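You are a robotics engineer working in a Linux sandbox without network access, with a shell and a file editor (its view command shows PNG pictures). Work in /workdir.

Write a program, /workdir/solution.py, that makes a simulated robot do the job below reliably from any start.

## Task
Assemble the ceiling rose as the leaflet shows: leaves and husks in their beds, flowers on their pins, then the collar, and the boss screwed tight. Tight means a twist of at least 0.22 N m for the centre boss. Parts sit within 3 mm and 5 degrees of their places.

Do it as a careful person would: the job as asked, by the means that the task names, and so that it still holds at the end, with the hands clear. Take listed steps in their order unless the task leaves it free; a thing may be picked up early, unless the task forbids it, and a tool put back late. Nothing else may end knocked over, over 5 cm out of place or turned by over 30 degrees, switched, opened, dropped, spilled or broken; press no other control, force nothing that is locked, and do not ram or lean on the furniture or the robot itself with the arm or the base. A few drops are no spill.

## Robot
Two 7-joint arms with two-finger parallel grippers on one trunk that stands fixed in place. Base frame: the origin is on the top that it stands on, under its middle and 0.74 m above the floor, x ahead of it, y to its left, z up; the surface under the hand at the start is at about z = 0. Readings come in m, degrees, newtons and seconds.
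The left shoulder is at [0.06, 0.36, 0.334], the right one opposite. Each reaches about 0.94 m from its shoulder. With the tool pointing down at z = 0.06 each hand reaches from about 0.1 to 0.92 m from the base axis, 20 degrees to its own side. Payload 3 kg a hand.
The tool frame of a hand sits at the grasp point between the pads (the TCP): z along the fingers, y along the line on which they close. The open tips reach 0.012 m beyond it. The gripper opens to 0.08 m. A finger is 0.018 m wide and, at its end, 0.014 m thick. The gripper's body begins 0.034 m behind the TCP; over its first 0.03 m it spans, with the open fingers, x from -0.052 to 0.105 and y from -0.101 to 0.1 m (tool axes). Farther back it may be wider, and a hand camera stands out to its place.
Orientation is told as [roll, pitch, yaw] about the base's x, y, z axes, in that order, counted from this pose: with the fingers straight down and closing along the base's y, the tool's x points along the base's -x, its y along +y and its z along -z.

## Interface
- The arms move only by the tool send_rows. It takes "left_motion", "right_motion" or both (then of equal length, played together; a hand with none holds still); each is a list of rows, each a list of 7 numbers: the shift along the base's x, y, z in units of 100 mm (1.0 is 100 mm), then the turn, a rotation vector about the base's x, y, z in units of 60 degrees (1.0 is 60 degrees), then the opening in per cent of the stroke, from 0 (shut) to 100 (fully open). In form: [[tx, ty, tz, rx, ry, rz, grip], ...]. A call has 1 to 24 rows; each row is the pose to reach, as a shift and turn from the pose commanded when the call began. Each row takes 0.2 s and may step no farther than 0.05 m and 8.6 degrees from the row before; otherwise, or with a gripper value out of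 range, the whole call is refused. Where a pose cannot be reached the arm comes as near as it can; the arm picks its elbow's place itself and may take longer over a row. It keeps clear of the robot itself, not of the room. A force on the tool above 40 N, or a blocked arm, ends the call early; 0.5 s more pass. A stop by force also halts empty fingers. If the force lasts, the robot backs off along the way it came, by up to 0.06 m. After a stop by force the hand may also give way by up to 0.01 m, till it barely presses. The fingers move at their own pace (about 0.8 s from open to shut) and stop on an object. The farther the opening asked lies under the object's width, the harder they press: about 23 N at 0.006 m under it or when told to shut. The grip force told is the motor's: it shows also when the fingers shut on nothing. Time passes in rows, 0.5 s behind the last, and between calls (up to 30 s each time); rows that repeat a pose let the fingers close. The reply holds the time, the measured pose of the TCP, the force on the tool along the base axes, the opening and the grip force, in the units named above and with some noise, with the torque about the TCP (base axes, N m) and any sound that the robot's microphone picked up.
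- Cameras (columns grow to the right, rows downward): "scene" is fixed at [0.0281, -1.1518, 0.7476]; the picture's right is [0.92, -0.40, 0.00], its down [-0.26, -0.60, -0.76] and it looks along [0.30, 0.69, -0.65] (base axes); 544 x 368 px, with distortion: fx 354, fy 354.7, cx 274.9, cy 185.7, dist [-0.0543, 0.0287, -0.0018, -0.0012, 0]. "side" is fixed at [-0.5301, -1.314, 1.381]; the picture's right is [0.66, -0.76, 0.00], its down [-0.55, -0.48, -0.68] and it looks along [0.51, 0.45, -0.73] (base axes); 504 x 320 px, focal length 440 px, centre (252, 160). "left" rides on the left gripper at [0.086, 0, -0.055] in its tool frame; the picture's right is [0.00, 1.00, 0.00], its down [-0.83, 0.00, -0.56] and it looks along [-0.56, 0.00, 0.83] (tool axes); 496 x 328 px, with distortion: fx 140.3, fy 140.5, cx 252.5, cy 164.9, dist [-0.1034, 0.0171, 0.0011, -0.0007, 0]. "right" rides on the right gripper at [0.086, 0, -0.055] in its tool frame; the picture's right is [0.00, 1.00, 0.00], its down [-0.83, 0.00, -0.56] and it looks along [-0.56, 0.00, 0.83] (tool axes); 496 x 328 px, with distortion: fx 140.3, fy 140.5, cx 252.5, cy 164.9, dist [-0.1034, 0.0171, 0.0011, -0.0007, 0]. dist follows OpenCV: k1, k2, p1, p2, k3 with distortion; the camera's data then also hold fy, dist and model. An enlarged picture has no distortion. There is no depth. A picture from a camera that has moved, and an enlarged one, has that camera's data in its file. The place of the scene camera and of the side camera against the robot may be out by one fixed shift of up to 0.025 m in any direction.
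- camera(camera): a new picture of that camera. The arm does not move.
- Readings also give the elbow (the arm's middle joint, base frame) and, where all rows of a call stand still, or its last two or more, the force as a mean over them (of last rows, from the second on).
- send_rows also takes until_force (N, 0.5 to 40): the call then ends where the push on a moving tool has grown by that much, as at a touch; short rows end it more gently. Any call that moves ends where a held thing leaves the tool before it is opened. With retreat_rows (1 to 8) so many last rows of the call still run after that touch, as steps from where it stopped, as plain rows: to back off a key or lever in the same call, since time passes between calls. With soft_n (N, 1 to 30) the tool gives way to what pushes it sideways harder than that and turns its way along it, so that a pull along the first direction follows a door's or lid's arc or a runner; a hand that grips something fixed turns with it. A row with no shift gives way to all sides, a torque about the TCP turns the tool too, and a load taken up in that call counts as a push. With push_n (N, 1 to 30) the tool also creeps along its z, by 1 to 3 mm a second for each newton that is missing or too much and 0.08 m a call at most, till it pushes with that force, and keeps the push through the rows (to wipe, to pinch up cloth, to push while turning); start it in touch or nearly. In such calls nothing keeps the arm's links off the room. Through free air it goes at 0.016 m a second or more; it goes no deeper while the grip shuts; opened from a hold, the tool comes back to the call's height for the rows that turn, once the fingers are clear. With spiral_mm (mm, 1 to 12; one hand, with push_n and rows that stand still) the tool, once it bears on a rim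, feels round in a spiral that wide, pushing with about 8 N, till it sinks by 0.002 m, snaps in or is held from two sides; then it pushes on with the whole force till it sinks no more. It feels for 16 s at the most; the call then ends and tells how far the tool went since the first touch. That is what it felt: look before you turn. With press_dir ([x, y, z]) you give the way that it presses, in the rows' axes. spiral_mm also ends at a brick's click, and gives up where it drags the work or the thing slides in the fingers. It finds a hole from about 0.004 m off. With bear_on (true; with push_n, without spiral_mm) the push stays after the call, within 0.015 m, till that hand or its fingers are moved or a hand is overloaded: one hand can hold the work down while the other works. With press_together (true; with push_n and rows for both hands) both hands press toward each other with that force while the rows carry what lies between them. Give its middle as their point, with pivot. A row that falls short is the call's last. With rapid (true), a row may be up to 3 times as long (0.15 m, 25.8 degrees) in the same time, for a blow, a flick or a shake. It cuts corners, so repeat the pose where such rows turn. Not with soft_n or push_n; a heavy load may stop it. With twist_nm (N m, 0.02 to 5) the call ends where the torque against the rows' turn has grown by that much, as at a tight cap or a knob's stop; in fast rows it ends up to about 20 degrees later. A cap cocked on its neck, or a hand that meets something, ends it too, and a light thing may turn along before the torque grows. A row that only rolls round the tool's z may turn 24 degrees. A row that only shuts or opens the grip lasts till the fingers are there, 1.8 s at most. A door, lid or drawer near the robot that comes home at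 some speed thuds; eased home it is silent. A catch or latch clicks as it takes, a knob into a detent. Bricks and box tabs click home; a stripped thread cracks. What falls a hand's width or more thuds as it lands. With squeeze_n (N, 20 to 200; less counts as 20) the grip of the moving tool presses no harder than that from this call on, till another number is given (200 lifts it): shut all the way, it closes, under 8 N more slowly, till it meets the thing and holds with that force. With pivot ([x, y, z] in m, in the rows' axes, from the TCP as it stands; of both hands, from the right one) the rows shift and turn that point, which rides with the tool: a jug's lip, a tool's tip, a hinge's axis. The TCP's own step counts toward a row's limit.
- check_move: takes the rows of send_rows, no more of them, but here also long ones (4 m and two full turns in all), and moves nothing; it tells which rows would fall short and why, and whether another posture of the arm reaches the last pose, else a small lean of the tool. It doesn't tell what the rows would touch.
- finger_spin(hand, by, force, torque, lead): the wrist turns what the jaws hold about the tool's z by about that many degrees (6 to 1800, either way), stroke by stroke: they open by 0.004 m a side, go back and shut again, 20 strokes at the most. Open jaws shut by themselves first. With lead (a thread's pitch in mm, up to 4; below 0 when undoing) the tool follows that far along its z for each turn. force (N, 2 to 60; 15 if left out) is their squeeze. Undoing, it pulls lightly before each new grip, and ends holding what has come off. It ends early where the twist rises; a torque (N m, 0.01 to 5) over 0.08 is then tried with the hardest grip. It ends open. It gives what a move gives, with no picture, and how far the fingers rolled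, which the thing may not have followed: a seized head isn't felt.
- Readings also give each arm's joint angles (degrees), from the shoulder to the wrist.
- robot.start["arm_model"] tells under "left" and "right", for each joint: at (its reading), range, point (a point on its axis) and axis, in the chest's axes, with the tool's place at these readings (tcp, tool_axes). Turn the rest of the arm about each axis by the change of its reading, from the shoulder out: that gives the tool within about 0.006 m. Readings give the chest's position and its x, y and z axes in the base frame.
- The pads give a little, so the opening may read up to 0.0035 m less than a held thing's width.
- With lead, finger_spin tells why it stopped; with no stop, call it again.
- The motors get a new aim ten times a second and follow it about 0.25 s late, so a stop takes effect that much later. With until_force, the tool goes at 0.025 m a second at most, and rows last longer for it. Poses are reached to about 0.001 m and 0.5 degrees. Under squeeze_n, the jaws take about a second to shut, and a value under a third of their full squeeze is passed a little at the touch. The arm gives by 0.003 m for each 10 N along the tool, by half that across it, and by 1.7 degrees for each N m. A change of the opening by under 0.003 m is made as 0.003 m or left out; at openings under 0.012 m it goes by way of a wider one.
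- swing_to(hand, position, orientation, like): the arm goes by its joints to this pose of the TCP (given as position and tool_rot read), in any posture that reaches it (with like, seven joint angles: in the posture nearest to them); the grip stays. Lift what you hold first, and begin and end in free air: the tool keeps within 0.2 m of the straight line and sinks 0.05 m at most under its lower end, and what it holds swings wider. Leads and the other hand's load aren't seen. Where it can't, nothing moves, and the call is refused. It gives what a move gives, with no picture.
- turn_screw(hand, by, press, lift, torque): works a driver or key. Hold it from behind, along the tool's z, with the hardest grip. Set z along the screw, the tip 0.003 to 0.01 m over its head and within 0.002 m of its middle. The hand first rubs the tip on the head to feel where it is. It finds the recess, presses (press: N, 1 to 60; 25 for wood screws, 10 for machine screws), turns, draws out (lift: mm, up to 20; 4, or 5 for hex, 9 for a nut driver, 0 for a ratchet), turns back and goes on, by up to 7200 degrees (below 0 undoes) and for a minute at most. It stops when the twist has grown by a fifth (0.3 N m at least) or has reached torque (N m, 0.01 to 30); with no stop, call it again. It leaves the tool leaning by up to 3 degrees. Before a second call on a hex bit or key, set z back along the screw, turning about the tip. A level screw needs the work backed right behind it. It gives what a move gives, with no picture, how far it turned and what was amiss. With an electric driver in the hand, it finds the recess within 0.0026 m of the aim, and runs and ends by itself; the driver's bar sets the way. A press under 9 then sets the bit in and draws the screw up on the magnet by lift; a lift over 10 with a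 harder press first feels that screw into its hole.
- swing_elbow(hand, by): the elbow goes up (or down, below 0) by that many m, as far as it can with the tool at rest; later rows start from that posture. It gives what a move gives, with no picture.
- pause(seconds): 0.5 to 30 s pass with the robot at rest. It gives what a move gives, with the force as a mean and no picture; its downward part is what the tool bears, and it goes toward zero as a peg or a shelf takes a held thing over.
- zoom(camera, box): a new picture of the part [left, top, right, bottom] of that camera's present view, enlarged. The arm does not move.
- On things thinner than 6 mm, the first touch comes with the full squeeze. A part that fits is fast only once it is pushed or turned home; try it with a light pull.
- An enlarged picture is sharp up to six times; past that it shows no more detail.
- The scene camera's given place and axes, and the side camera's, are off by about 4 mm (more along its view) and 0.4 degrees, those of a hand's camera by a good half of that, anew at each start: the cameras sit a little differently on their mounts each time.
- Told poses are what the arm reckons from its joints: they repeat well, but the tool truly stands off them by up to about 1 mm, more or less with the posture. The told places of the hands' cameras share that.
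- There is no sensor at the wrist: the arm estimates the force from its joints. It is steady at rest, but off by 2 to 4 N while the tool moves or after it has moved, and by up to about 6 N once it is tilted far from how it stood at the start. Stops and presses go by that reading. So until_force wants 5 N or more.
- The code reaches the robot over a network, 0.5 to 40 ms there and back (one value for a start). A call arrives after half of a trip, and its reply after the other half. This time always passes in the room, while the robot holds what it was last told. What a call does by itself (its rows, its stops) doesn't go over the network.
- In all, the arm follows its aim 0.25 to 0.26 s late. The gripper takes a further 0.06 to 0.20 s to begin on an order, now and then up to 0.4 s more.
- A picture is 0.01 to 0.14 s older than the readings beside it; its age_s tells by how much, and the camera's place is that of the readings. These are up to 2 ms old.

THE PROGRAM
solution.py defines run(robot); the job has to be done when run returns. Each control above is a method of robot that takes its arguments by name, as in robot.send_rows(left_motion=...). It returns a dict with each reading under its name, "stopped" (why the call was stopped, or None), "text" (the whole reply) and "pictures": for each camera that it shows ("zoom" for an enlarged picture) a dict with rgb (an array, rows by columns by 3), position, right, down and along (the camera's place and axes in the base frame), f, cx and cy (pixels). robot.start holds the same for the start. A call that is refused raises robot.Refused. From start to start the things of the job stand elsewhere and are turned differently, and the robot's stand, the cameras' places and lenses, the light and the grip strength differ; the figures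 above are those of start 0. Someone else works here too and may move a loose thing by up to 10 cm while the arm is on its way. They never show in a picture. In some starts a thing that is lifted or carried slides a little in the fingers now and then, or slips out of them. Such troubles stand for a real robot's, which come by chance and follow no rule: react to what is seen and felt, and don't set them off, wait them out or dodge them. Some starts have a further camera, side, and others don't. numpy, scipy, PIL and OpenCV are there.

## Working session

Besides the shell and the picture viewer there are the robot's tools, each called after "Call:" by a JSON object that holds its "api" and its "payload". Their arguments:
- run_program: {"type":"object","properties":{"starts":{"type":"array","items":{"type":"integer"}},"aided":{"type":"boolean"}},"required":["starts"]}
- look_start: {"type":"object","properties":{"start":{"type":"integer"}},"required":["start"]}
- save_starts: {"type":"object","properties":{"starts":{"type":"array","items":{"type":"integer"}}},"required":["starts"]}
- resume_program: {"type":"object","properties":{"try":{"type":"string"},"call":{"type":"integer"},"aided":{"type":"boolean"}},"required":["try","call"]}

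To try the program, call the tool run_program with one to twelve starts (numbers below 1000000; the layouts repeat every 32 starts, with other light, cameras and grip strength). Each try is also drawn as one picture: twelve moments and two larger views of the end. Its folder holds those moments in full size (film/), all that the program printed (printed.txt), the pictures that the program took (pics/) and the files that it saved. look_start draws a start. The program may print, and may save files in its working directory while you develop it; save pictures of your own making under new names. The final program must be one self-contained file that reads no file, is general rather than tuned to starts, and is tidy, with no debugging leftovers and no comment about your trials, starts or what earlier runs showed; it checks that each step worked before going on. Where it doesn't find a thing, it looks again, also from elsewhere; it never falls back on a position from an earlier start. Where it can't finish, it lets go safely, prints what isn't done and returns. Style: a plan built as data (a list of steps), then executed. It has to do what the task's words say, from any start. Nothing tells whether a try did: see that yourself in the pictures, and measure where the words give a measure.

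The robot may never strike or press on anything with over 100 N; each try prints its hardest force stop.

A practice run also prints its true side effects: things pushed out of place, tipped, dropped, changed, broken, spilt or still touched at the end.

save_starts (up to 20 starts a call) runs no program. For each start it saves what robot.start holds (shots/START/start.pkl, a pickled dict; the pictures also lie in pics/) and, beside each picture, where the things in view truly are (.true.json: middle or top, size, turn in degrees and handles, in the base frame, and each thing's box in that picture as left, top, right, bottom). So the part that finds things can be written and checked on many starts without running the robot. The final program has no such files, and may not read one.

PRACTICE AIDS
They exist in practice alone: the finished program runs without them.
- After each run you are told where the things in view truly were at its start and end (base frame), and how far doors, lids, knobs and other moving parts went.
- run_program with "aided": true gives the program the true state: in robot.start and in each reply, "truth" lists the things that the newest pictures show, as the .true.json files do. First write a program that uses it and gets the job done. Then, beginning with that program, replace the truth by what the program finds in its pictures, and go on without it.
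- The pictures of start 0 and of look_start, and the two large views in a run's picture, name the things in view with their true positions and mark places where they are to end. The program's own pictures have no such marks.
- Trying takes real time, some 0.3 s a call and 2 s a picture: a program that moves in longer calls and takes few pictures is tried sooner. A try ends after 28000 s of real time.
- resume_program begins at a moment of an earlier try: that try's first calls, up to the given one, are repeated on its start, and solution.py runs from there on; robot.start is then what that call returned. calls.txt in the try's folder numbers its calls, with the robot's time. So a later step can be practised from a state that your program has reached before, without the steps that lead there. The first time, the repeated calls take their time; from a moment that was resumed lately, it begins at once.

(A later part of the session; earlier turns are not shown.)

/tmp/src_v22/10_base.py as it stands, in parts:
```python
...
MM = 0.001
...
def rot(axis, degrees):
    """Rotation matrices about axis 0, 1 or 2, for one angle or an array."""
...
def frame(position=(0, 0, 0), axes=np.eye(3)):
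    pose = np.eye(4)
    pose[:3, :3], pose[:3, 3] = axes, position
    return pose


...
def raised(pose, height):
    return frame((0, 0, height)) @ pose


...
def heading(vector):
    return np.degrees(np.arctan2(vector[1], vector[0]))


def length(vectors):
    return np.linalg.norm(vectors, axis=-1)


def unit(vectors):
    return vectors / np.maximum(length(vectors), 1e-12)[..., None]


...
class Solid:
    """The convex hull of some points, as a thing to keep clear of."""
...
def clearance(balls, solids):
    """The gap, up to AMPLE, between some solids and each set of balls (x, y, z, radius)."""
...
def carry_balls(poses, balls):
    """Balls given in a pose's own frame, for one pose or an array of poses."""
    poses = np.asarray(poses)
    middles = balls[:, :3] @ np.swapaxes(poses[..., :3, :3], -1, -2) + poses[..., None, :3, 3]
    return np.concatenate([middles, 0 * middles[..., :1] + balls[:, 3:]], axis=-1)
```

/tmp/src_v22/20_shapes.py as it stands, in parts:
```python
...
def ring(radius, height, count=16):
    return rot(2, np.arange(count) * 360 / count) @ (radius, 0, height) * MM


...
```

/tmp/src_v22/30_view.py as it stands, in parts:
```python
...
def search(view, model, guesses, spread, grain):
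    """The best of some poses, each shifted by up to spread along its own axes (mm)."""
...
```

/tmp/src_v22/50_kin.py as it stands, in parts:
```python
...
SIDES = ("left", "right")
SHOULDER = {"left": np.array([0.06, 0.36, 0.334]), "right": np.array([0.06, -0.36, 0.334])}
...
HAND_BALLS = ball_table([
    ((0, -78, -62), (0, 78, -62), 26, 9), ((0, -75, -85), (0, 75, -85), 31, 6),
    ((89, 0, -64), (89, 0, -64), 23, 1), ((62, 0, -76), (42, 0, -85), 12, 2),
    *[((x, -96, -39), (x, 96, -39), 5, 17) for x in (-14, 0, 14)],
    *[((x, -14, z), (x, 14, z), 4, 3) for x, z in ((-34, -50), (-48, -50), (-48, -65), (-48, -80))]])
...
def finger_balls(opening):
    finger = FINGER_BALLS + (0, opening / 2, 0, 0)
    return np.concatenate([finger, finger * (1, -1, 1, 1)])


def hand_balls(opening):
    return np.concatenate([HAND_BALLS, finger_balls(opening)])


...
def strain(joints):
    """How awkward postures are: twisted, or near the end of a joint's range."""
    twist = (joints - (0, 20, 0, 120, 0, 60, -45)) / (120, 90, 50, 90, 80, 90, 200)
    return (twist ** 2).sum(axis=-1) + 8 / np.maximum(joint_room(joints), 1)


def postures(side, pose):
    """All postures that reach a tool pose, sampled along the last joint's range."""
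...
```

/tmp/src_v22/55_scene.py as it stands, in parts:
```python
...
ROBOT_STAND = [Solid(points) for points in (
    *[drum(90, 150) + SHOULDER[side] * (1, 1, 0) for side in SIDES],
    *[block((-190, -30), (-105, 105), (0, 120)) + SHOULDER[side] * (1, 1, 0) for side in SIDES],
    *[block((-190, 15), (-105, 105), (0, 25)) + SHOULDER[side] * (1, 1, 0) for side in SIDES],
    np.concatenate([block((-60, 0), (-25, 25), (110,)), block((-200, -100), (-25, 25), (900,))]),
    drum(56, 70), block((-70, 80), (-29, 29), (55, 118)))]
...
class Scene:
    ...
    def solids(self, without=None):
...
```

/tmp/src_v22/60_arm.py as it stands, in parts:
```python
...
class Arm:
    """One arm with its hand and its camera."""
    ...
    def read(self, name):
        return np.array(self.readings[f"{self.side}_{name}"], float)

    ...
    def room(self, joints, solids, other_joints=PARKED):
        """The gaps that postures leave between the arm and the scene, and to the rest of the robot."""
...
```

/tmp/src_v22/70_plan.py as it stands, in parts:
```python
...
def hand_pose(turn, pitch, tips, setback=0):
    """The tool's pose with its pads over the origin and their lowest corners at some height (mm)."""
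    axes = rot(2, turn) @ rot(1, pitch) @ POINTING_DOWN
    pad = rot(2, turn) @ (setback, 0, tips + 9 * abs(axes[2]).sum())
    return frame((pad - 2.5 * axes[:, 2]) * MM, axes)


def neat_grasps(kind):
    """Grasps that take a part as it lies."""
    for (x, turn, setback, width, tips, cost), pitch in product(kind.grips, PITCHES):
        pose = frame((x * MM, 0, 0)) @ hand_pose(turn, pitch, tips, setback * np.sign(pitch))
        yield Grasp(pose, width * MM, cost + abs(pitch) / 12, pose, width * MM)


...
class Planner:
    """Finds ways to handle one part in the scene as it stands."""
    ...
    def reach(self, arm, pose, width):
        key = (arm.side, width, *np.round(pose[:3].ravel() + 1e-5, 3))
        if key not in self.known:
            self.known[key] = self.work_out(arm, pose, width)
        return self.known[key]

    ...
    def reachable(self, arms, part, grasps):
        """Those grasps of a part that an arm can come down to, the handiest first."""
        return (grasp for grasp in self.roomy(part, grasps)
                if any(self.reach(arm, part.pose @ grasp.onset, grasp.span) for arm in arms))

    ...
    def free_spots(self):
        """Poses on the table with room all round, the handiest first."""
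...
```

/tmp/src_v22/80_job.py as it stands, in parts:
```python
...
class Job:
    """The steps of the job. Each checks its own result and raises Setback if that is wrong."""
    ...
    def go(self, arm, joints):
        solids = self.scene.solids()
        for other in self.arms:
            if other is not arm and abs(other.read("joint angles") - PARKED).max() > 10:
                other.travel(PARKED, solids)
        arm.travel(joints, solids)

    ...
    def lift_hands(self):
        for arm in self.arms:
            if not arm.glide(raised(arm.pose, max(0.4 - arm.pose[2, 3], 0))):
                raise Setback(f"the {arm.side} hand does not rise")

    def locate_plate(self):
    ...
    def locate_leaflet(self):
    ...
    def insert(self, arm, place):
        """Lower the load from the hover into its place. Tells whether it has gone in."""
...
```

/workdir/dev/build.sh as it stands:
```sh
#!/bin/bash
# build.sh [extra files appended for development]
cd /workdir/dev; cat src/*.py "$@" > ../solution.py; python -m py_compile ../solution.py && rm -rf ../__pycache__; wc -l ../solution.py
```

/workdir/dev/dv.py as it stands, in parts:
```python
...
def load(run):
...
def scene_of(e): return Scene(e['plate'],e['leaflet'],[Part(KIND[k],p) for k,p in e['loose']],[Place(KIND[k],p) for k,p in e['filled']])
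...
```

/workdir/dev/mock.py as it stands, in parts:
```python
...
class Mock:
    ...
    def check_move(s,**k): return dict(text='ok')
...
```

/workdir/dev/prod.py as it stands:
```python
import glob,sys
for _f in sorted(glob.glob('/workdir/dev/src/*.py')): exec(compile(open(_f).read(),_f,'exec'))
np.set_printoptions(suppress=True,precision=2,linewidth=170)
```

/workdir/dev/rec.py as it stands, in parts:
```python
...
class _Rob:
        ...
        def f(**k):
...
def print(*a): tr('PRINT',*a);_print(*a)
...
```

```bash
cd /workdir/dev; cat exp13.py; cat dv.py | head -60; grep -n "== flower\|SHORT\|does not reach" ../runs/022_start24/trace.txt | tail -14 | cut -c1-160;  grep -n "== flower\|does not reach" ../runs/025_start102/trace.txt | tail -5 | cut -c1-160;  grep -n "== flower\|does not reach" ../runs/025_start35/trace.txt | tail -7 | cut -c1-160
```

```text
def _run(robot):
    job=restore(robot);boss=make_plan()[-2].details[0];job.scene.filled.append(boss)
    def forced(self,arms,b):
        found=[(a,r) for lean in (6,-6) for a in arms if (r:=self.best_reach(a,alike(b.pose,BOSS)@hand_pose(0,lean,9),.037))]
        return min(found,key=lambda e:e[1].cost)
    if FORCE: Planner.screw_reach=forced
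    _wrap(Arm,'spin',lambda s,r,b,d:print('spin',r[0],r[1][:20],s.pose[:3,3]/MM,round(180-tilt(s.pose),1),s.read('joint angles'),s.read('finger_gap'),s.read('torque')))
    _wrap(Job,'note_boss',lambda s,r,*a:print('rest',r,s.scene.plate[:2,3]/MM,heading(s.scene.plate[:,0])))
    try: job.screw_boss(boss);job.inspect(list(job.scene.filled))
    finally: print([k for k in job.arms[0].readings if k[:4] not in('left','righ')])
    job.clear_hands()
FORCE=0
from prod import *
import pickle
from lg import mont
def load(run):
    L=pickle.load(open(f'/workdir/runs/{run}/log.pkl','rb'))
    if L and 'cast' not in L[0]:
        C={}
        for e in L:
            if 'check_camera' in e['tag']:
                v=rv(dict(e,cast=0)).without([carry(e['plate'],PLATE_DISC)]);C.setdefault(e['side'],[]).append(np.median(v.tint[v.hidden==0]))
        for e in L: e['cast']=np.median(C[e['side']])
    return L
def mkview(e,mount=np.zeros(6)):
    T=e[2];return View(dict(position=T[:3,3],right=T[:3,0],down=T[:3,1],along=T[:3,2],f=e[3],cx=e[4][0],cy=e[4][1],rgb=e[5]),mount)
def grey(a,lo,hi): return np.repeat(np.clip((a-lo)/(hi-lo)*255,0,255).astype(np.uint8)[...,None],3,2)
def dots(im,px,col=(0,255,0)):
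    for u,v in np.round(px).astype(int):
        if 0<=u<im.shape[1] and 0<=v<im.shape[0]: im[v,u]=col
    return im
KIND={k.name:k for k in KINDS}
def rv(e):
    v=View(e['pic'],e['mount'],e['cast']);v.hidden=np.unpackbits(e['hidden'])[:v.shape[0]*v.shape[1]].reshape(v.shape);v.rgb=(255*(e['pic']['rgb']/255.)**.75).astype(np.uint8);return v
def scene_of(e): return Scene(e['plate'],e['leaflet'],[Part(KIND[k],p) for k,p in e['loose']],[Place(KIND[k],p) for k,p in e['filled']])
def overlay(v,model,pose,reach=.8,col=(0,255,0)):
    dots(v.rgb,in_sight(v,model,pose)[1],(255,0,0));dots(v.rgb,trace(v,model,pose,reach)[1],col);return v.rgb
rvg=rv
def _rvg(e):
    v=rv(e);sc=scene_of(e)
    if sc.plate is not None: v.gold=v.cover([carry(sc.plate,drum(PLATE_RADIUS-3,FLOOR))])>v.cover(sc.on_plate()[2:])
    return v
173:704s #472 == flower left [ 328.8 -132.5] -> [268.2  -2.7  21.5] pitch 0   cost 5.6
183:743s #495 == flower right [ 511.3 -338.5] -> [391.6  -7.2  21.5] pitch 0   cost 4.3
195:780s #521 == flower left [ 171.2 -360.1] -> [440. -98.   0.] pitch -30   cost 19.8
198:795s #527 PRINT fit flower 6: the left arm does not reach down there
199:795s #527 == flower right [ 169.5 -361.2] -> [440. -98.   0.] pitch 60   cost 23.2
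202:811s #533 PRINT fit flower 6: the right arm does not reach down there
203:811s #533 == flower left [ 170.6 -361.3] -> [440. -98.   0.] pitch -30   cost 22.9
207:827s #541 PRINT fit flower 6: the left arm does not reach down there
208:827s #541 == flower right [ 169.6 -362.1] -> [440. -98.   0.] pitch 60   cost 24.1
211:842s #547 PRINT fit flower 6: the right arm does not reach down there
212:842s #547 == flower left [ 170.8 -359.8] -> [440. -98.   0.] pitch 60   cost 27.4
216:859s #555 PRINT fit flower 6: the left arm does not reach down there
217:859s #555 == flower right [ 169.2 -361.7] -> [440. -98.   0.] pitch 60   cost 28.6
226:903s #578 == flower left [439.9 -98.2] -> [456.3  99.5  21.5] pitch 0   cost 4.6
197:811s #536 == flower right [ 476.9 -407.8] -> [ 183.4 -173.2   21.5] pitch 30   cost 7.9
208:850s #560 == flower left [ 178.9 -345.4] -> [ 295.1 -227.    21.5] pitch -30   cost 13.3
212:860s #568 PRINT fit flower 5: the left arm does not reach down there
213:860s #568 == flower right [ 446.3 -646.9] -> [ 295.1 -227.    21.5] pitch 20   cost 6.3
224:899s #592 == flower right [ 179.2 -344.9] -> [ 397.  -157.3   21.5] pitch 60   cost 14.3
613:867s #572 == flower right [ 571.9 -153.8] -> [338.7 -72.2  21.5] pitch 0   cost 5.8
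642:907s #598 == flower left [  85.6 -236. ] -> [439.6  -5.5  21.5] pitch -30   cost 13.1
651:918s #606 PRINT fit flower 6: the left arm does not reach down there
652:918s #606 == flower right [  87.  -236.8] -> [ 480.  -149.9    0. ] pitch 52   cost 13.0
659:930s #612 PRINT fit flower 6: the right arm does not reach down there
660:930s #612 == flower left [  85.5 -236.2] -> [ 480.  -149.9    0. ] pitch -30   cost 15.8
687:977s #636 == flower left [ 480.  -150.2] -> [439.6  -5.5  21.5] pitch 0   cost 4.5
```

```bash
cd /workdir/dev; cat > exp14.py <<'EOF'
def _run(robot):
    job=Job(robot);job.lift_hands();out=[]
    def rows(arm,way,op):
        s=arm.pose
        return {arm.side+'_motion':[np.r_[(p[:3,3]-s[:3,3])*10,Rotation.from_matrix(p[:3,:3]@s[:3,:3].T).as_rotvec(degrees=True)/60,op].tolist() for p in way]}
    arm=job.arms[0] if robot.start['left_position'][0]*1e4%2<1 else job.arms[1]
    try:
      for own in (False,True):
        side=arm.side if own else arm.other
        foot=SHOULDER[side]*(1,1,0);sgn=1 if side=='right' else -1
        for bearing in ((0,45,90,-45,-90) if own else (0,30,60,90)):
            for turn in ((150,180,210,0,90,270) if own else range(0,360,45)):
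                b=bearing*sgn;spot=foot+rot(2,b)@(0.3 if own else 0.26,0,0)
                js=postures(arm.side,frame(spot+(0,0,.2))@hand_pose(b+turn,0,3.5))
                js=js[np.min(arm.room(js,job.scene.solids()),axis=0)>.02] if len(js) else js
                if not len(js): continue
                try: job.go(arm,js[strain(js).argmin()])
                except Setback: continue
                for pitch in (-30,0,30,60):
                    p0=frame(spot)@hand_pose(b+turn,pitch,3.5);p1=frame(foot+rot(2,b)@(0.07,0,0))@hand_pose(b+turn,pitch,3.5)
                    t=robot._r.check_move(**rows(arm,[raised(p0,.2),p0,p1],56))['text']
                    out.append(dict(side=arm.side,own=own,b=b,turn=turn,pitch=pitch,p0=p0,p1=p1,q=arm.read('joint angles'),oq=arm.readings[arm.other+'_joint angles'],text=t))
    finally: pickle.dump(out,open('map.pkl','wb'));print(arm.side,len(out))
EOF
./build.sh rec.py exp14.py; python - <<'EOF'
import pickle
for s in (3,6,24,28,1,2):
    d=pickle.load(open(f'/workdir/shots/{s}/start.pkl','rb'));print(s,d['left_position'][0]*1e4%2<1,[k for k in d if k[:4] not in ('left','righ')])
EOF
```

```text
2054 ../solution.py
3 False ['stopped', 'text', 'time_s', 'chest position', 'chest axes', 'pictures', 'arm_model']
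6 False ['stopped', 'text', 'time_s', 'chest position', 'chest axes', 'pictures', 'arm_model']
24 False ['stopped', 'text', 'time_s', 'chest position', 'chest axes', 'pictures', 'arm_model']
28 True ['stopped', 'text', 'time_s', 'chest position', 'chest axes', 'pictures', 'arm_model']
1 True ['stopped', 'text', 'time_s', 'chest position', 'chest axes', 'pictures', 'arm_model']
2 False ['stopped', 'text', 'time_s', 'chest position', 'chest axes', 'pictures', 'arm_model']
```

```bash
cd /workdir/dev; python - <<'EOF'
s=open('exp14.py').read()
s=s.replace("job.lift_hands();out=[]","job.lift_hands();job.locate_plate();job.locate_leaflet();out=[]")
s=s.replace("    arm=job.arms[0] if robot.start['left_position'][0]*1e4%2<1 else job.arms[1]\n","    arm=job.arms[int(job.scene.plate[1,3]<.15)]\n")
open('exp14.py','w').write(s)
EOF
./build.sh rec.py exp14.py
```

```text
2054 ../solution.py
```

Call:
{"api": "run_program", "payload": {"starts": [12,24], "aided": true}}

```text
start 12: the program ran to its end; ended at 194 s after 269 calls; force stops 0; side effects: none; picture: runs/026_start12/film.png
truly, at the start (base frame, m): rose backplate middle [0.341, 0.19, 0.041], turned -93.0 degrees; long plaster leaf middle [0.237, 0.401, 0.01], turned 3.0 degrees; small plaster husk middle [0.226, -0.197, 0.011], turned 120.0 degrees; plaster flower middle [0.113, -0.03, 0.008], turned 55.0 degrees; long plaster leaf middle [0.285, 0.497, 0.01], turned 41.0 degrees; small plaster husk middle [0.056, 0.06, 0.011], turned 1.0 degrees; plaster flower middle [0.329, -0.118, 0.008], turned 92.0 degrees; long plaster leaf middle [0.235, 0.606, 0.01], turned -7.0 degrees; small plaster husk middle [0.535, -0.098, 0.011], turned -33.0 degrees; plaster flower middle [0.353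, -0.305, 0.008], turned -114.0 degrees; long plaster leaf middle [0.567, 0.471, 0.01], turned 91.0 degrees; small plaster husk middle [0.385, -0.046, 0.011], turned 46.0 degrees; plaster flower middle [0.155, -0.128, 0.008], turned 95.0 degrees; long plaster leaf middle [0.428, 0.47, 0.01], turned -146.0 degrees; small plaster husk middle [0.272, -0.166, 0.011], turned -93.0 degrees; plaster flower middle [0.455, -0.055, 0.008], turned 10.0 degrees
truly, at the end (base frame, m): rose backplate middle [0.341, 0.19, 0.041], turned -93.0 degrees; long plaster leaf middle [0.237, 0.401, 0.01], turned 3.0 degrees; small plaster husk middle [0.226, -0.197, 0.011], turned 120.0 degrees; plaster flower middle [0.113, -0.03, 0.008], turned 55.0 degrees; long plaster leaf middle [0.285, 0.497, 0.01], turned 41.0 degrees; small plaster husk middle [0.056, 0.06, 0.011], turned 1.0 degrees; plaster flower middle [0.329, -0.118, 0.008], turned 92.0 degrees; long plaster leaf middle [0.235, 0.606, 0.01], turned -7.0 degrees; small plaster husk middle [0.535, -0.098, 0.011], turned -33.0 degrees; plaster flower middle [0.353, -0.305, 0.008], turned -114.0 degrees; long plaster leaf middle [0.567, 0.471, 0.01], turned 91.0 degrees; small plaster husk middle [0.385, -0.046, 0.011], turned 46.0 degrees; plaster flower middle [0.155, -0.128, 0.008], turned 95.0 degrees; long plaster leaf middle [0.428, 0.47, 0.01], turned -146.0 degrees; small plaster husk middle [0.272, -0.166, 0.011], turned -93.0 degrees; plaster flower middle [0.455, -0.055, 0.008], turned 10.0 degrees
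left 188

start 24: the program ran to its end; ended at 212 s after 269 calls; force stops 0; side effects: none; picture: runs/026_start24/film.png
truly, at the start (base frame, m): rose backplate middle [0.334, 0.101, 0.041], turned -91.0 degrees; long plaster leaf middle [0.322, 0.314, 0.01], turned 1.0 degrees; small plaster husk middle [0.262, -0.187, 0.011], turned -148.0 degrees; plaster flower middle [0.33, -0.133, 0.008], turned -56.0 degrees; long plaster leaf middle [0.328, 0.379, 0.01], turned -7.0 degrees; small plaster husk middle [0.183, -0.121, 0.011], turned 80.0 degrees; plaster flower middle [0.512, -0.339, 0.008], turned -161.0 degrees; long plaster leaf middle [0.259, 0.441, 0.01], turned 0.0 degrees; small plaster husk middle [0.064, -0.177, 0.011], turned -157.0 degrees; plaster flower middle [0.172, -0.361, 0.008], turned -95.0 degrees; long plaster leaf middle [0.445, 0.3, 0.01], turned 0.0 degrees; small plaster husk middle [0.453, -0.164, 0.011], turned 44.0 degrees; plaster flower middle [0.121, -0.029, 0.008], turned -98.0 degrees; long plaster leaf middle [0.35, 0.537, 0.01], turned 142.0 degrees; small plaster husk middle [0.437, -0.324, 0.011], turned 4.0 degrees; plaster flower middle [0.232, -0.109, 0.008], turned 0.0 degrees
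truly, at the end (base frame, m): rose backplate middle [0.334, 0.101, 0.041], turned -91.0 degrees; long plaster leaf middle [0.322, 0.314, 0.01], turned 1.0 degrees; small plaster husk middle [0.262, -0.187, 0.011], turned -148.0 degrees; plaster flower middle [0.33, -0.133, 0.008], turned -56.0 degrees; long plaster leaf middle [0.328, 0.379, 0.01], turned -7.0 degrees; small plaster husk middle [0.183, -0.121, 0.011], turned 80.0 degrees; plaster flower middle [0.512, -0.339, 0.008], turned -161.0 degrees; long plaster leaf middle [0.259, 0.441, 0.01], turned 0.0 degrees; small plaster husk middle [0.064, -0.177, 0.011], turned -157.0 degrees; plaster flower middle [0.172, -0.361, 0.008], turned -95.0 degrees; long plaster leaf middle [0.445, 0.3, 0.01], turned 0.0 degrees; small plaster husk middle [0.453, -0.164, 0.011], turned 44.0 degrees; plaster flower middle [0.121, -0.029, 0.008], turned -98.0 degrees; long plaster leaf middle [0.35, 0.537, 0.01], turned 142.0 degrees; small plaster husk middle [0.437, -0.324, 0.011], turned 4.0 degrees; plaster flower middle [0.232, -0.109, 0.008], turned 0.0 degrees
right 188
```

```bash
cd /workdir/dev; export OMP_NUM_THREADS=1; cat > t35.py <<'EOF'
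from dv import *
import re,sys
def data(run):
    D=[]
    for e in pickle.load(open(f'../runs/{run}/map.pkl','rb')):
        m=re.search(r"\(row (\d): ([^;]*); short by ([\d.]+) m and ([\d.]+) deg",e['text'])
        e['row'],e['why'],e['short'],e['deg']=(int(m[1]),m[2],float(m[3]),float(m[4])) if m else (4,'',0,0)
        e['r']=70+e['short']/MM
        e['pose']=frame(unit(e['p0'][:3,3]-e['p1'][:3,3])*e['short'])@e['p1']
        D.append(e)
    return D
if __name__=='__main__':
    D=data(sys.argv[1]);print({e['why'] for e in D})
    for i in range(0,len(D),4):
        s=f"own{int(D[i]['own'])} b{D[i]['b']:4d} t{D[i]['turn']:4d} |"
        for e in D[i:i+4]:
            if e['row']==3 and 'body' in e['why']:
                gh=clearance(carry_balls(e['pose'],HAND_BALLS),ROBOT_STAND)/MM;gf=clearance(carry_balls(e['pose'],finger_balls(.045)),ROBOT_STAND)/MM
                s+=f" r{e['r']:4.0f} h{gh:3.0f} f{gf:3.0f}{'*' if 'another' in e['text'] else ' '}|"
            else: s+=f" row{e['row']} {e['why'][-9:]:10s}|"
        print(s)
EOF
python t35.py 026_start12
```

```text
{'joint 6, 7 at its end (1 is at the shoulder)', 'the arm is stretched', 'the arm would meet the other arm', 'joint 2, 4 at its end (1 is at the shoulder)', "the arm would meet the robot's body", 'joint 5 at its end (1 is at the shoulder)', 'joint 4 at its end (1 is at the shoulder)', 'joint 4, 7 at its end (1 is at the shoulder)'}
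own0 b   0 t   0 | r 236 h 12 f 25 | r 213 h 10 f 25 | row1 stretched | row1 stretched |
own0 b   0 t  45 | row1 stretched | row3 other arm | r 144 h  6 f 24 | r 126 h 23 f  6 |
own0 b   0 t  90 | row1 stretched | r 204 h  7 f 25 | r 202 h 12 f 25 | row3 shoulder) |
own0 b   0 t 135 | row1 stretched | row3 other arm | r 226 h 24 f 25 | r 248 h 20 f 25 |
own0 b   0 t 180 | row1 stretched | r 159 h 17 f 25 | r 236 h 25 f 25 | row1 other arm |
own0 b   0 t 225 | r 141 h 14 f 21 | row3 other arm | row1 stretched | row1 stretched |
own0 b   0 t 270 | r 202 h 12 f 25 | r 207 h 10 f 25 | row1 stretched | row1 stretched |
own0 b   0 t 315 | r 211 h 10 f 25 | r 165 h  3 f 25 | row1 stretched | row1 stretched |
own0 b  30 t   0 | row2 other arm | r 214 h 13 f 25 | r 165 h 10 f 25 | r 109 h 11 f 11 |
own0 b  30 t  45 | r 229 h 25 f 25 | r 180 h 18 f 25 | r 149 h 10 f 25 | r 128 h 15 f  8 |
own0 b  30 t  90 | r 204 h 14 f 25 | r 205 h 10 f 25 | r 204 h 14 f 25 | row2 shoulder) |
own0 b  30 t 135 | r 137 h 12 f 16 | r 177 h 15 f 25 | r 229 h 25 f 25 | r 251 h 25 f 25 |
own0 b  30 t 180 | r 126 h 17 f 25 | r 158 h 17 f 25 | r 232 h 25 f 25 | row1 other arm |
own0 b  30 t 225 | r 141 h 14 f 20 | r 169 h  8 f 25 | row3 other arm | row1 other arm |
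own0 b  30 t 270 | r 205 h 15 f 25 | r 208 h 13 f 25 | r 204 h 14 f 25 | row1 stretched |
own0 b  30 t 315 | r 214 h 11 f 25 | r 166 h  5 f 25 | r 150 h 10 f 25 | r 126 h 23 f  5 |
own0 b  60 t  45 | r 229 h 25 f 25 | r 177 h 15 f 25 | r 149 h  5 f 13 | row2 shoulder) |
own0 b  60 t 135 | r 140 h 13 f 19 | r 178 h 16 f 25 | r 229 h 25 f 25 | row1 other arm |
own0 b  60 t 180 | r 128 h 19 f 13 | r 158 h 17 f 25 | row2 other arm | row1 other arm |
own0 b  60 t 225 | r 138 h -1 f  8 | r 167 h  6 f 23 | r 214 h 11 f 25 | r 248 h 22 f 25 |
own0 b  60 t 315 | row2 ot's body | r 168 h  5 f 25 | r 149 h 10 f 25 | r 128 h 25 f  8 |
own0 b  90 t 180 | row2 ot's body | row2 ot's body | row1 ot's body | row1 ot's body |
own1 b   0 t 150 | row3 shoulder) | r 244 h 25 f 25 | row1 ot's body | row1 ot's body |
own1 b   0 t 180 | row3 shoulder) | r 155 h 13 f 25 | row1 shoulder) | row1 ot's body |
own1 b   0 t 210 | row3 shoulder) | r 155 h 14 f 25 | row1 ot's body | row1 ot's body |
own1 b   0 t   0 | row1 ot's body | r 211 h  8 f 25 | r 162 h  5 f 25 | r 106 h  6 f  9 |
own1 b   0 t  90 | r 204 h 14 f 25 | r 204 h  7 f 25 | r 201 h 11 f 25 | r 194 h  8 f 25 |
own1 b   0 t 270 | r 201 h 11 f 25 | r 207 h 10 f 25 | r 202 h 12 f 25 | r 198 h 12 f 25 |
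own1 b -45 t 150 | row3 shoulder) | row2 shoulder) | row1 ot's body | row1 ot's body |
own1 b -45 t 180 | r 159 h 25 f 25 | r 158 h 16 f 25 | row1 shoulder) | row1 shoulder) |
own1 b -45 t 210 | row3 shoulder) | r 158 h 17 f 25 | row1 shoulder) | row1 shoulder) |
own1 b -45 t   0 | row1 shoulder) | r 214 h 11 f 25 | r 163 h  6 f 25 | r 109 h  8 f 12 |
own1 b -45 t  90 | r 205 h 15 f 25 | r 205 h  8 f 25 | r 204 h 14 f 25 | r 199 h 13 f 25 |
own1 b -45 t 270 | r 204 h 14 f 25 | r 208 h 11 f 25 | r 204 h 14 f 25 | r 199 h 12 f 25 |
own1 b -90 t 270 | row2 ot's body | row2 ot's body | row1 ot's body | row1 ot's body |
own1 b  45 t 150 | row3 shoulder) | r 242 h 25 f 25 | row1 ot's body | row1 ot's body |
own1 b  45 t 180 | row3 shoulder) | r 148 h  6 f 25 | row1 shoulder) | row1 ot's body |
own1 b  45 t 210 | row3 shoulder) | r 149 h  9 f 25 | row1 ot's body | row1 shoulder) |
own1 b  45 t   0 | row1 shoulder) | r 205 h  3 f 25 | r 155 h -2 f 25 | r  99 h -1 f  2 |
own1 b  45 t  90 | r 196 h  6 f 25 | r 197 h  0 f 25 | r 195 h  6 f 25 | r 187 h  2 f 25 |
own1 b  45 t 270 | r 195 h  6 f 25 | r 200 h  3 f 25 | r 196 h  6 f 25 | r 192 h  7 f 25 |
own1 b  90 t 150 | row3 shoulder) | r 244 h 25 f 25 | row1 ot's body | row1 ot's body |
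own1 b  90 t 180 | row3 shoulder) | r 142 h -0 f 25 | row1 shoulder) | row1 ot's body |
own1 b  90 t 210 | row3 shoulder) | r 159 h-14 f 24 | row1 ot's body | row1 shoulder) |
own1 b  90 t   0 | row1 shoulder) | r 200 h -2 f 25 | r 149 h -8 f 25 | r  93 h -7 f-14 |
own1 b  90 t  90 | r 191 h  2 f 25 | r 191 h -5 f 25 | r 192 h-19 f 25 | r 194 h-17 f 25 |
own1 b  90 t 270 | r 198 h-13 f 25 | r 195 h -2 f 25 | r 191 h  2 f 25 | r 186 h  1 f 25 |
```

```bash
cd /workdir/dev; export OMP_NUM_THREADS=1; python t35.py 026_start24 | grep "t   0\|t 180\|t  90"; cat > t36.py <<'EOF'
from dv import *
import sys
run=sys.argv[1];L=load(run);e=L[int(sys.argv[2])];sc=scene_of(e)
print([(p.kind.name,(p.pose[:2,3]/MM).round().tolist()) for p in sc.loose])
part=min(sc.loose,key=lambda p:length(p.pose[:2,3]/MM-np.array(sys.argv[3:5],float)))
arms=[Arm(None,s,{}) for s in SIDES];P=Planner(sc,part,[])
for g in neat_grasps(part.kind):
    pose=part.pose@g.onset
    h=clearance(carry_balls(pose,HAND_BALLS),ROBOT_STAND)/MM;f=clearance(carry_balls(pose,finger_balls(g.span+.006)),ROBOT_STAND)/MM
    if h>0 and f>-4:
        print('pitch',round(np.degrees(np.arcsin(pose[2,0]))),'head',round(heading(pose[:,1])),'z',round(pose[2,3]/MM),'h',h.round(),'f',f.round(),'scene',(clearance(carry_balls(pose,hand_balls(g.span+.006)),P.solids)/MM).round(),round(g.cost,1),[(r:=P.reach(a,pose,g.span)) and round(r.cost,1) for a in arms],[len(postures(a.side,pose)) for a in arms])
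EOF
python t36.py 025_start24 -1 170 -360
```

```text
own0 b   0 t   0 | r 236 h 12 f 25 | r 211 h  8 f 25 | row1 stretched | row1 stretched |
own0 b   0 t  90 | r 202 h 12 f 25 | r 207 h 10 f 25 | row1 stretched | row1 stretched |
own0 b   0 t 180 | row1 stretched | r 159 h 17 f 25 | r 236 h 25 f 25 | row1 other arm |
own0 b -30 t   0 | row2 other arm | r 214 h 13 f 25 | r 163 h  8 f 25 | r 109 h 11 f 11 |
own0 b -30 t  90 | r 205 h 15 f 25 | r 210 h 15 f 25 | r 204 h 14 f 25 | row1 stretched |
own0 b -30 t 180 | r 126 h 17 f 25 | r 156 h 15 f 25 | r 232 h 25 f 25 | row1 other arm |
own0 b -60 t 180 | row3 other arm | r 156 h 15 f 25 | row2 other arm | row1 other arm |
own0 b -90 t 180 | row2 shoulder) | r 155 h 12 f 25 | row1 other arm | row1 other arm |
own1 b   0 t 180 | row3 shoulder) | r 155 h 13 f 25 | row1 shoulder) | row1 ot's body |
own1 b   0 t   0 | row1 ot's body | r 211 h  8 f 25 | r 161 h  4 f 25 | r 104 h  4 f  7 |
own1 b   0 t  90 | r 201 h 11 f 25 | r 207 h 10 f 25 | r 202 h 12 f 25 | r 198 h 12 f 25 |
own1 b  45 t 180 | r 158 h 25 f 25 | r 158 h 16 f 25 | row1 shoulder) | row1 shoulder) |
own1 b  45 t   0 | row1 shoulder) | r 215 h 12 f 25 | r 165 h  8 f 25 | r 109 h  8 f 12 |
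own1 b  45 t  90 | r 205 h 15 f 25 | r 210 h 13 f 25 | r 217 h 25 f 25 | r 199 h 12 f 25 |
own1 b  90 t  90 | row2 ot's body | row2 ot's body | row1 ot's body | row1 ot's body |
own1 b -45 t 180 | row3 shoulder) | r 149 h  7 f 25 | row1 shoulder) | row1 ot's body |
own1 b -45 t   0 | row1 shoulder) | r 205 h  3 f 25 | r 155 h -2 f 25 | r  99 h -1 f  2 |
own1 b -45 t  90 | r 195 h  6 f 25 | r 201 h  4 f 25 | r 196 h  6 f 25 | r 194 h  8 f 25 |
own1 b -90 t 180 | row3 shoulder) | r 143 h  1 f 25 | row1 shoulder) | row1 ot's body |
own1 b -90 t   0 | row1 shoulder) | r 200 h -2 f 25 | r 149 h -8 f 25 | r  93 h -7 f-14 |
own1 b -90 t  90 | r 198 h-13 f 25 | r 195 h -2 f 25 | r 191 h  2 f 25 | r 186 h  1 f 25 |
[('boss', [612.0, -358.0]), ('collar', [371.0, -447.0]), ('flower', [169.0, -362.0])]
pitch -30 head -96 z 24 h 3.0 f 13.0 scene 11.0 6.5 [np.float64(9.9), None] [40, 0]
pitch 60 head 54 z 24 h 11.0 f -2.0 scene 3.0 8.0 [None, np.float64(8.2)] [0, 108]
pitch 60 head 84 z 17 h 9.0 f 10.0 scene -4.0 6.0 [None, None] [0, 109]
pitch 60 head 84 z 21 h 9.0 f 10.0 scene -0.0 7.0 [None, None] [0, 110]
pitch 60 head 84 z 24 h 12.0 f 13.0 scene 3.0 9.0 [None, np.float64(7.3)] [0, 111]
pitch 60 head 114 z 17 h 8.0 f 0.0 scene -4.0 5.0 [None, None] [47, 106]
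pitch 60 head 114 z 21 h 8.0 f 0.0 scene -0.0 6.0 [None, None] [48, 109]
pitch 60 head 114 z 24 h 11.0 f 3.0 scene 3.0 8.0 [None, np.float64(7.9)] [48, 109]
```

```bash
cd /workdir/dev; export OMP_NUM_THREADS=1; cat >> t36.py <<'EOF'
G=list(P.reachable(arms,part,neat_grasps(part.kind)))
for poses in P.free_spots():
    print(poses[0][:2,3]/MM)
    for g in G:
        print('  ',round(g.cost,1),[[(r:=P.reach(a,p@g.pose,g.width)) and round(float(r.cost)) for p in poses] for a in arms if P.reach(a,part.pose@g.onset,g.span)])
EOF
python t36.py 025_start24 -1 170 -360 | tail -22; python - <<'EOF'
import sys;sys.path.insert(0,'/workdir/dev')
from dv import *
L=load('025_start24')
for e in L[-13:]: print(e['tag'],[(np.round(p[:3,3]/MM,1).tolist(),round(heading(p[:,0]),1)) for k,p in e['loose'] if k=='flower'])
EOF
```

```text
pitch 60 head 114 z 21 h 8.0 f 0.0 scene -0.0 6.0 [None, None] [48, 109]
pitch 60 head 114 z 24 h 11.0 f 3.0 scene 3.0 8.0 [None, np.float64(7.9)] [48, 109]
[440.   -97.46]
   6.5 [[3, 6, None, None, 6, None, None, None, None, None, None, 4]]
   8.0 [[None, None, None, None, None, None, None, None, None, None, None, None]]
   8.0 [[None, None, None, None, None, None, None, None, None, None, None, None]]
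   9.0 [[None, None, None, None, None, None, None, None, None, None, None, None]]
[ 440.   -137.46]
   6.5 [[3, 5, 3, None, 2, None, None, None, None, None, 5, 3]]
   8.0 [[None, None, None, 5, None, None, None, None, None, None, None, None]]
   8.0 [[None, 5, None, None, None, None, None, None, None, None, None, None]]
   9.0 [[None, None, 5, None, None, None, None, None, None, None, None, None]]
[ 400.   -177.46]
   6.5 [[4, 8, 3, 3, 2, 2, 2, 2, None, 5, 4, 3]]
   8.0 [[None, None, None, 5, 4, 4, None, None, 4, 4, 4, 6]]
   8.0 [[None, 5, 4, 4, None, None, 4, 4, 4, 6, None, None]]
   9.0 [[None, None, 5, 4, 4, None, None, 4, 4, 4, 6, None]]
[400.   -97.46]
   6.5 [[5, 5, 3, 2, 2, None, 2, None, None, None, None, 4]]
   8.0 [[None, None, None, 6, 6, None, None, None, None, None, None, None]]
   8.0 [[None, 6, 6, None, None, None, None, None, None, None, None, None]]
   9.0 [[None, None, 6, 6, None, None, None, None, None, None, None, None]]
seat<fit_part<carry_out<run [([171.3, -359.7, -0.0], np.float64(144.7))]
note_part<pick<fit_part<carry_out [([171.3, -359.7, -0.0], np.float64(144.7))]
note_part<pick<fit_part<carry_out [([169.6, -361.3, 0.0], np.float64(143.7))]
note_part<pick<fit_part<carry_out [([169.6, -362.1, 0.0], np.float64(144.8))]
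note_part<pick<fit_part<carry_out [([169.5, -360.6, 0.0], np.float64(144.2))]
note_part<pick<fit_part<carry_out [([169.3, -361.3, 0.0], np.float64(144.4))]
note_part<pick<fit_part<carry_out [([169.4, -361.7, 0.0], np.float64(144.6))]
note_part<pick<fit_part<carry_out [([169.1, -360.4, 0.0], np.float64(143.9))]
note_part<pick<fit_part<carry_out [([169.2, -361.2, 0.0], np.float64(144.1))]
note_part<pick<fit_part<carry_out [([169.4, -361.3, 0.0], np.float64(144.7))]
note_part<pick<fit_part<carry_out [([169.2, -362.2, 0.0], np.float64(144.8))]
note_part<pick<fit_part<carry_out [([169.5, -361.0, 0.0], np.float64(145.2))]
note_part<pick<fit_part<carry_out [([169.3, -361.5, 0.0], np.float64(144.4))]
```

```bash
cd /workdir/dev; export OMP_NUM_THREADS=1; cat > t37.py <<'EOF'
from t35 import *
from scipy.optimize import least_squares
D=[e for r in ('026_start12','026_start24') for e in data(r) if e['row']==3 and 'body' in e['why'] and e['deg']<1]
def gaps(e,p):
    side=e['side'] if e['own'] else SIDES[1-SIDES.index(e['side'])]
    S=[Solid(np.concatenate([ring(p[2],0,32),ring(p[3],150,32)])+np.array([p[0],np.sign(SHOULDER[side][1])*p[1],0])*MM)]
    return clearance(carry_balls(e['pose'],HAND_BALLS),S)/MM,clearance(carry_balls(e['pose'],finger_balls(.045)),S)/MM
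def res(p): return np.array([min(g[0],g[1]+p[4]) for g in (gaps(e,p) for e in D)])
p=least_squares(res,[65,354,97,95,6],loss='cauchy',f_scale=2,diff_step=1e-2).x;print(p)
for p in (p,[65,353,98,88,6]):
    r=res(p);print(np.percentile(r,[0,5,25,50,75,90]).round(1))
    for key in sorted({(e['turn'],e['pitch']) for e in D}):
        x=[round(v) for e,v in zip(D,r) if (e['turn'],e['pitch'])==key];print(key,min(x),max(x),end='; ')
    print()
EOF
python t37.py
```

```text
[ 64.93 353.55 101.6   88.92  11.5 ]
[-5.6 -3.2 -0.7  0.1  2.6 13.1]
(0, -30) -1 -1; (0, 0) -1 2; (0, 30) -4 -1; (0, 60) -1 1; (45, -30) 0 14; (45, 0) -6 6; (45, 30) -1 1; (45, 60) -2 1; (90, -30) -1 8; (90, 0) -2 4; (90, 30) -1 12; (90, 60) -3 8; (135, -30) -1 1; (135, 0) -5 5; (135, 30) 0 15; (135, 60) 6 10; (150, 0) 2 25; (180, -30) 5 25; (180, 0) 0 6; (180, 30) 25 25; (210, 0) 2 25; (225, -30) -1 1; (225, 0) -5 5; (225, 30) 0 15; (225, 60) 6 11; (270, -30) -1 8; (270, 0) -2 3; (270, 30) -1 2; (270, 60) -3 8; (315, -30) 1 12; (315, 0) -5 6; (315, 30) -1 0; (315, 60) 0 1; 
[-4.4 -3.   0.9  2.3  5.1 14.8]
(0, -30) 2 2; (0, 0) 1 4; (0, 30) -2 1; (0, 60) -2 1; (45, -30) 2 16; (45, 0) -4 7; (45, 30) 0 2; (45, 60) -4 -2; (90, -30) 2 11; (90, 0) -1 6; (90, 30) 1 14; (90, 60) -1 11; (135, -30) 1 4; (135, 0) -4 7; (135, 30) 1 17; (135, 60) 8 12; (150, 0) 4 25; (180, -30) 7 25; (180, 0) 2 9; (180, 30) 25 25; (210, 0) 4 25; (225, -30) 1 4; (225, 0) -4 7; (225, 30) 1 17; (225, 60) 8 14; (270, -30) 1 11; (270, 0) 0 5; (270, 30) 1 5; (270, 60) -1 11; (315, -30) 2 14; (315, 0) -4 7; (315, 30) 0 2; (315, 60) -3 -2; 
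```

```bash
cd /workdir/runs; grep -l "passed its limit" */trace.txt; grep -h -A6 "== collar" 02[25]*/trace.txt | grep -v "REFUSED\|plate p\|^--" | cut -c1-130 | awk '/== collar/{printf "\n%s %s %s | ",$5,$(NF-2),$NF;next} /lower|load/{sub(/^[0-9]+s #[0-9]+ +/,"");printf "%s | ",$0}' | cut -c1-200; cd ../dev; cat crop.py | head -20
```

```text
009_start27/trace.txt
013_start29/trace.txt
025_start103/trace.txt

right 20 6.2 | lower True [ 0.2 -0.3  0.1] F [-1.4  0.3  0.3] | load p151 True [ 0.1  0.5 -0.2 -0.1  0.5 -0.1] gap 38.199999999999996 | 
right 20 5.7 | lower True [-0.1  0.9  0. ] F [0.1 0.9 0.1] | load p114 True [-0.8  0.1  0.2  0.   0.4 -0.1] gap 38.1 | 
right 0 3.6 | lower True [ 0.5 -0.6  0.5] F [-0.6  0.2  2.1] | load p122 True [-0.3  0.   0.4  0.1  0.4  0. ] gap 38.199999999999996 | 
right 0 5.3 | lower True [ 0.2  0.3 -0.3] F [2.2 0.9 1.1] | load p126 True [ 0.2  0.2  0.6  0.   0.3 -0.1] gap 39.699999999999996 | 
right 0 3.2 | lower True [-0.3 -0.2  0. ] F [-1.4  1.9 -0.1] | load p137 True [-0.6  0.5  0.8  0.   0.3 -0.3] gap 38.199999999999996 | lower True [-0.5 -0.6  0.5] F [1.6 1.2 2.4] | 
right 0 4.4 | lower True [ 0.4  0.  -0.1] F [0.2 0.1 0.5] | load p127 True [-0.1  0.2  1.1  0.1  0.6  0.2] gap 39.5 | lower True [0.3 0.2 0.6] F [ 0.9 -0.6 -1.2] | 
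left 0 4.8 | lower True [0.4 0.  0.5] F [ 0.8 -0.2  0.4] | load p124 True [ 0.7 -0.9  0.5 -0.   0.3 -0.2] gap 38.1 | lower True [0.4 0.8 0.7] F [ 0.5 -0.1  1.5] | 
right 10 5.6 | lower True [ 0.1 -0.4  0.3] F [-0.5  0.1  0.3] | load p128 True [ 0.3  0.4  0.5 -0.   0.4  0.1] gap 38.0 | 
right 10 6.6 | lower True [ 0.2 -0.2 -0.2] F [-0.4  1.3 -0.2] | load p115 True [-0.5 -0.2  1.3  0.   0.8  0.1] gap 38.1 | lower True [0.1 0.2 0.8] F [-1.3  2.5  0.9] | 
right 0 2.9 | 
right 0 3.2 | lower True [ 0.4 -0.2  0.3] F [ 1.6  1.1 -0.9] | load p136 True [ 0.1 -0.6  0.4 -0.1  0.4 -0.1] gap 39.5 | 
right 20 6.1 | lower True [-0.   0.1  0. ] F [-0.3 -0.7  0.8] | load p115 True [-0.7  0.1 -0.5  0.2  0.4  0.1] gap 38.3 | 
right 10 5.7 | lower True [-0.2 -0.2  0.6] F [-0.9  0.4  2.7] | 
right 10 5.8 | lower True [ 0.4 -0.3  0.3] F [-0.3  0.4  1.7] | load p141 True [0.4 0.4 0.7 0.  0.5 0.3] gap 39.6 | 
left 10 5.3 | lower True [-0.1 -0.1  0.3] F [-1.9 -0.6 -0.4] | load p119 True [ 0.9  0.9  1.  -0.1  0.2  0. ] gap 38.199999999999996 | 
right 0 4.9 | lower True [ 0.8 -0.2  0.4] F [ 0.6 -1.4 -1. ] | load p131 True [-0.1  0.1  0.8  0.   0.3  0.1] gap 38.199999999999996 | lower True [-0.2  0.3  0.2] F [-0.9  0.6  0.9] | 
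right 30 6.7 | lower True [ 0.1  0.4 -0.1] F [ 1.7 -1.1 -0.1] | load p121 True [ 0.6  0.5  1.7  3.2  0.7 -5.5] gap 36.7 | 
right 0 2.7 | lower True [-0.   0.1 -0.3] F [-0.8 -1.9  1.8] | load p118 True [ 1.1  0.1  0.2 -0.   0.4 -0.5] gap 38.0 | 
right -20 6.0 | lower True [ 0.7 -0.2  0.1] F [ 2.1  1.3 -2.1] | load p114 True [0.7 0.5 0.3 2.  0.2 5.6] gap 38.1 | 
right 0 2.6 | lower True [-0.4 -0.2 -0.6] F [ 0.2 -1.6 -0.2] | load p121 True [-0.3  0.4  1.1 -0.1  0.3 -0.3] gap 38.4 | 
right 20 6.0 | lower True [ 0.1  0.2 -0.9] F [ 1.8 -1.1 -0.3] | load p118 True [-0.3  0.4  0.2 -0.   0.3 -0.3] gap 38.0 | lower True [0.7 0.  1.1] F [-1.7  0.3  3.6] | 
right 0 3.8 | 
right 0 3.9 | lower True [-0.1 -0.8  0.1] F [0.3 0.6 1.8] | load p124 True [1.2 0.3 1.4 0.  1.  1.7] gap 39.199999999999996 | 
# crop.py RUN X Y Z RADIUS FROM TO [MAX]: crops round a spot from all pictures that show it
from dv import *
run=sys.argv[1];L=load(run);P=np.array(list(map(float,sys.argv[2:5])))*MM;r=float(sys.argv[5]);ims=[];lab=[]
for i in range(int(sys.argv[6]),min(int(sys.argv[7])+1,len(L))):
    v=rv(L[i]);u=v.project(P)
    if carry(inverse(v.pose),P)[2]>0 and 5<u[0]<490 and 5<u[1]<319:
        k=L[i]['pic']['f']*r*MM/carry(inverse(v.pose),P)[2];s=90/k
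        ims.append(cv2.warpAffine(v.rgb,np.array([[s,0,90-s*u[0]],[0,s,90-s*u[1]]]),(180,180),flags=cv2.INTER_CUBIC));cv2.putText(ims[-1],f"{i} {L[i]['tag'][:12]}",(2,12),0,.45,(0,255,0),1)
n=int(sys.argv[8]) if len(sys.argv)>8 else 24
if len(ims)>n: ims=[ims[int(j)] for j in np.linspace(0,len(ims)-1,n)]
ims+=[0*ims[0]]*(-len(ims)%6)
cv2.imwrite('/workdir/view/a.png',np.vstack([np.hstack(ims[i:i+6]) for i in range(0,len(ims),6)])[...,::-1])
```

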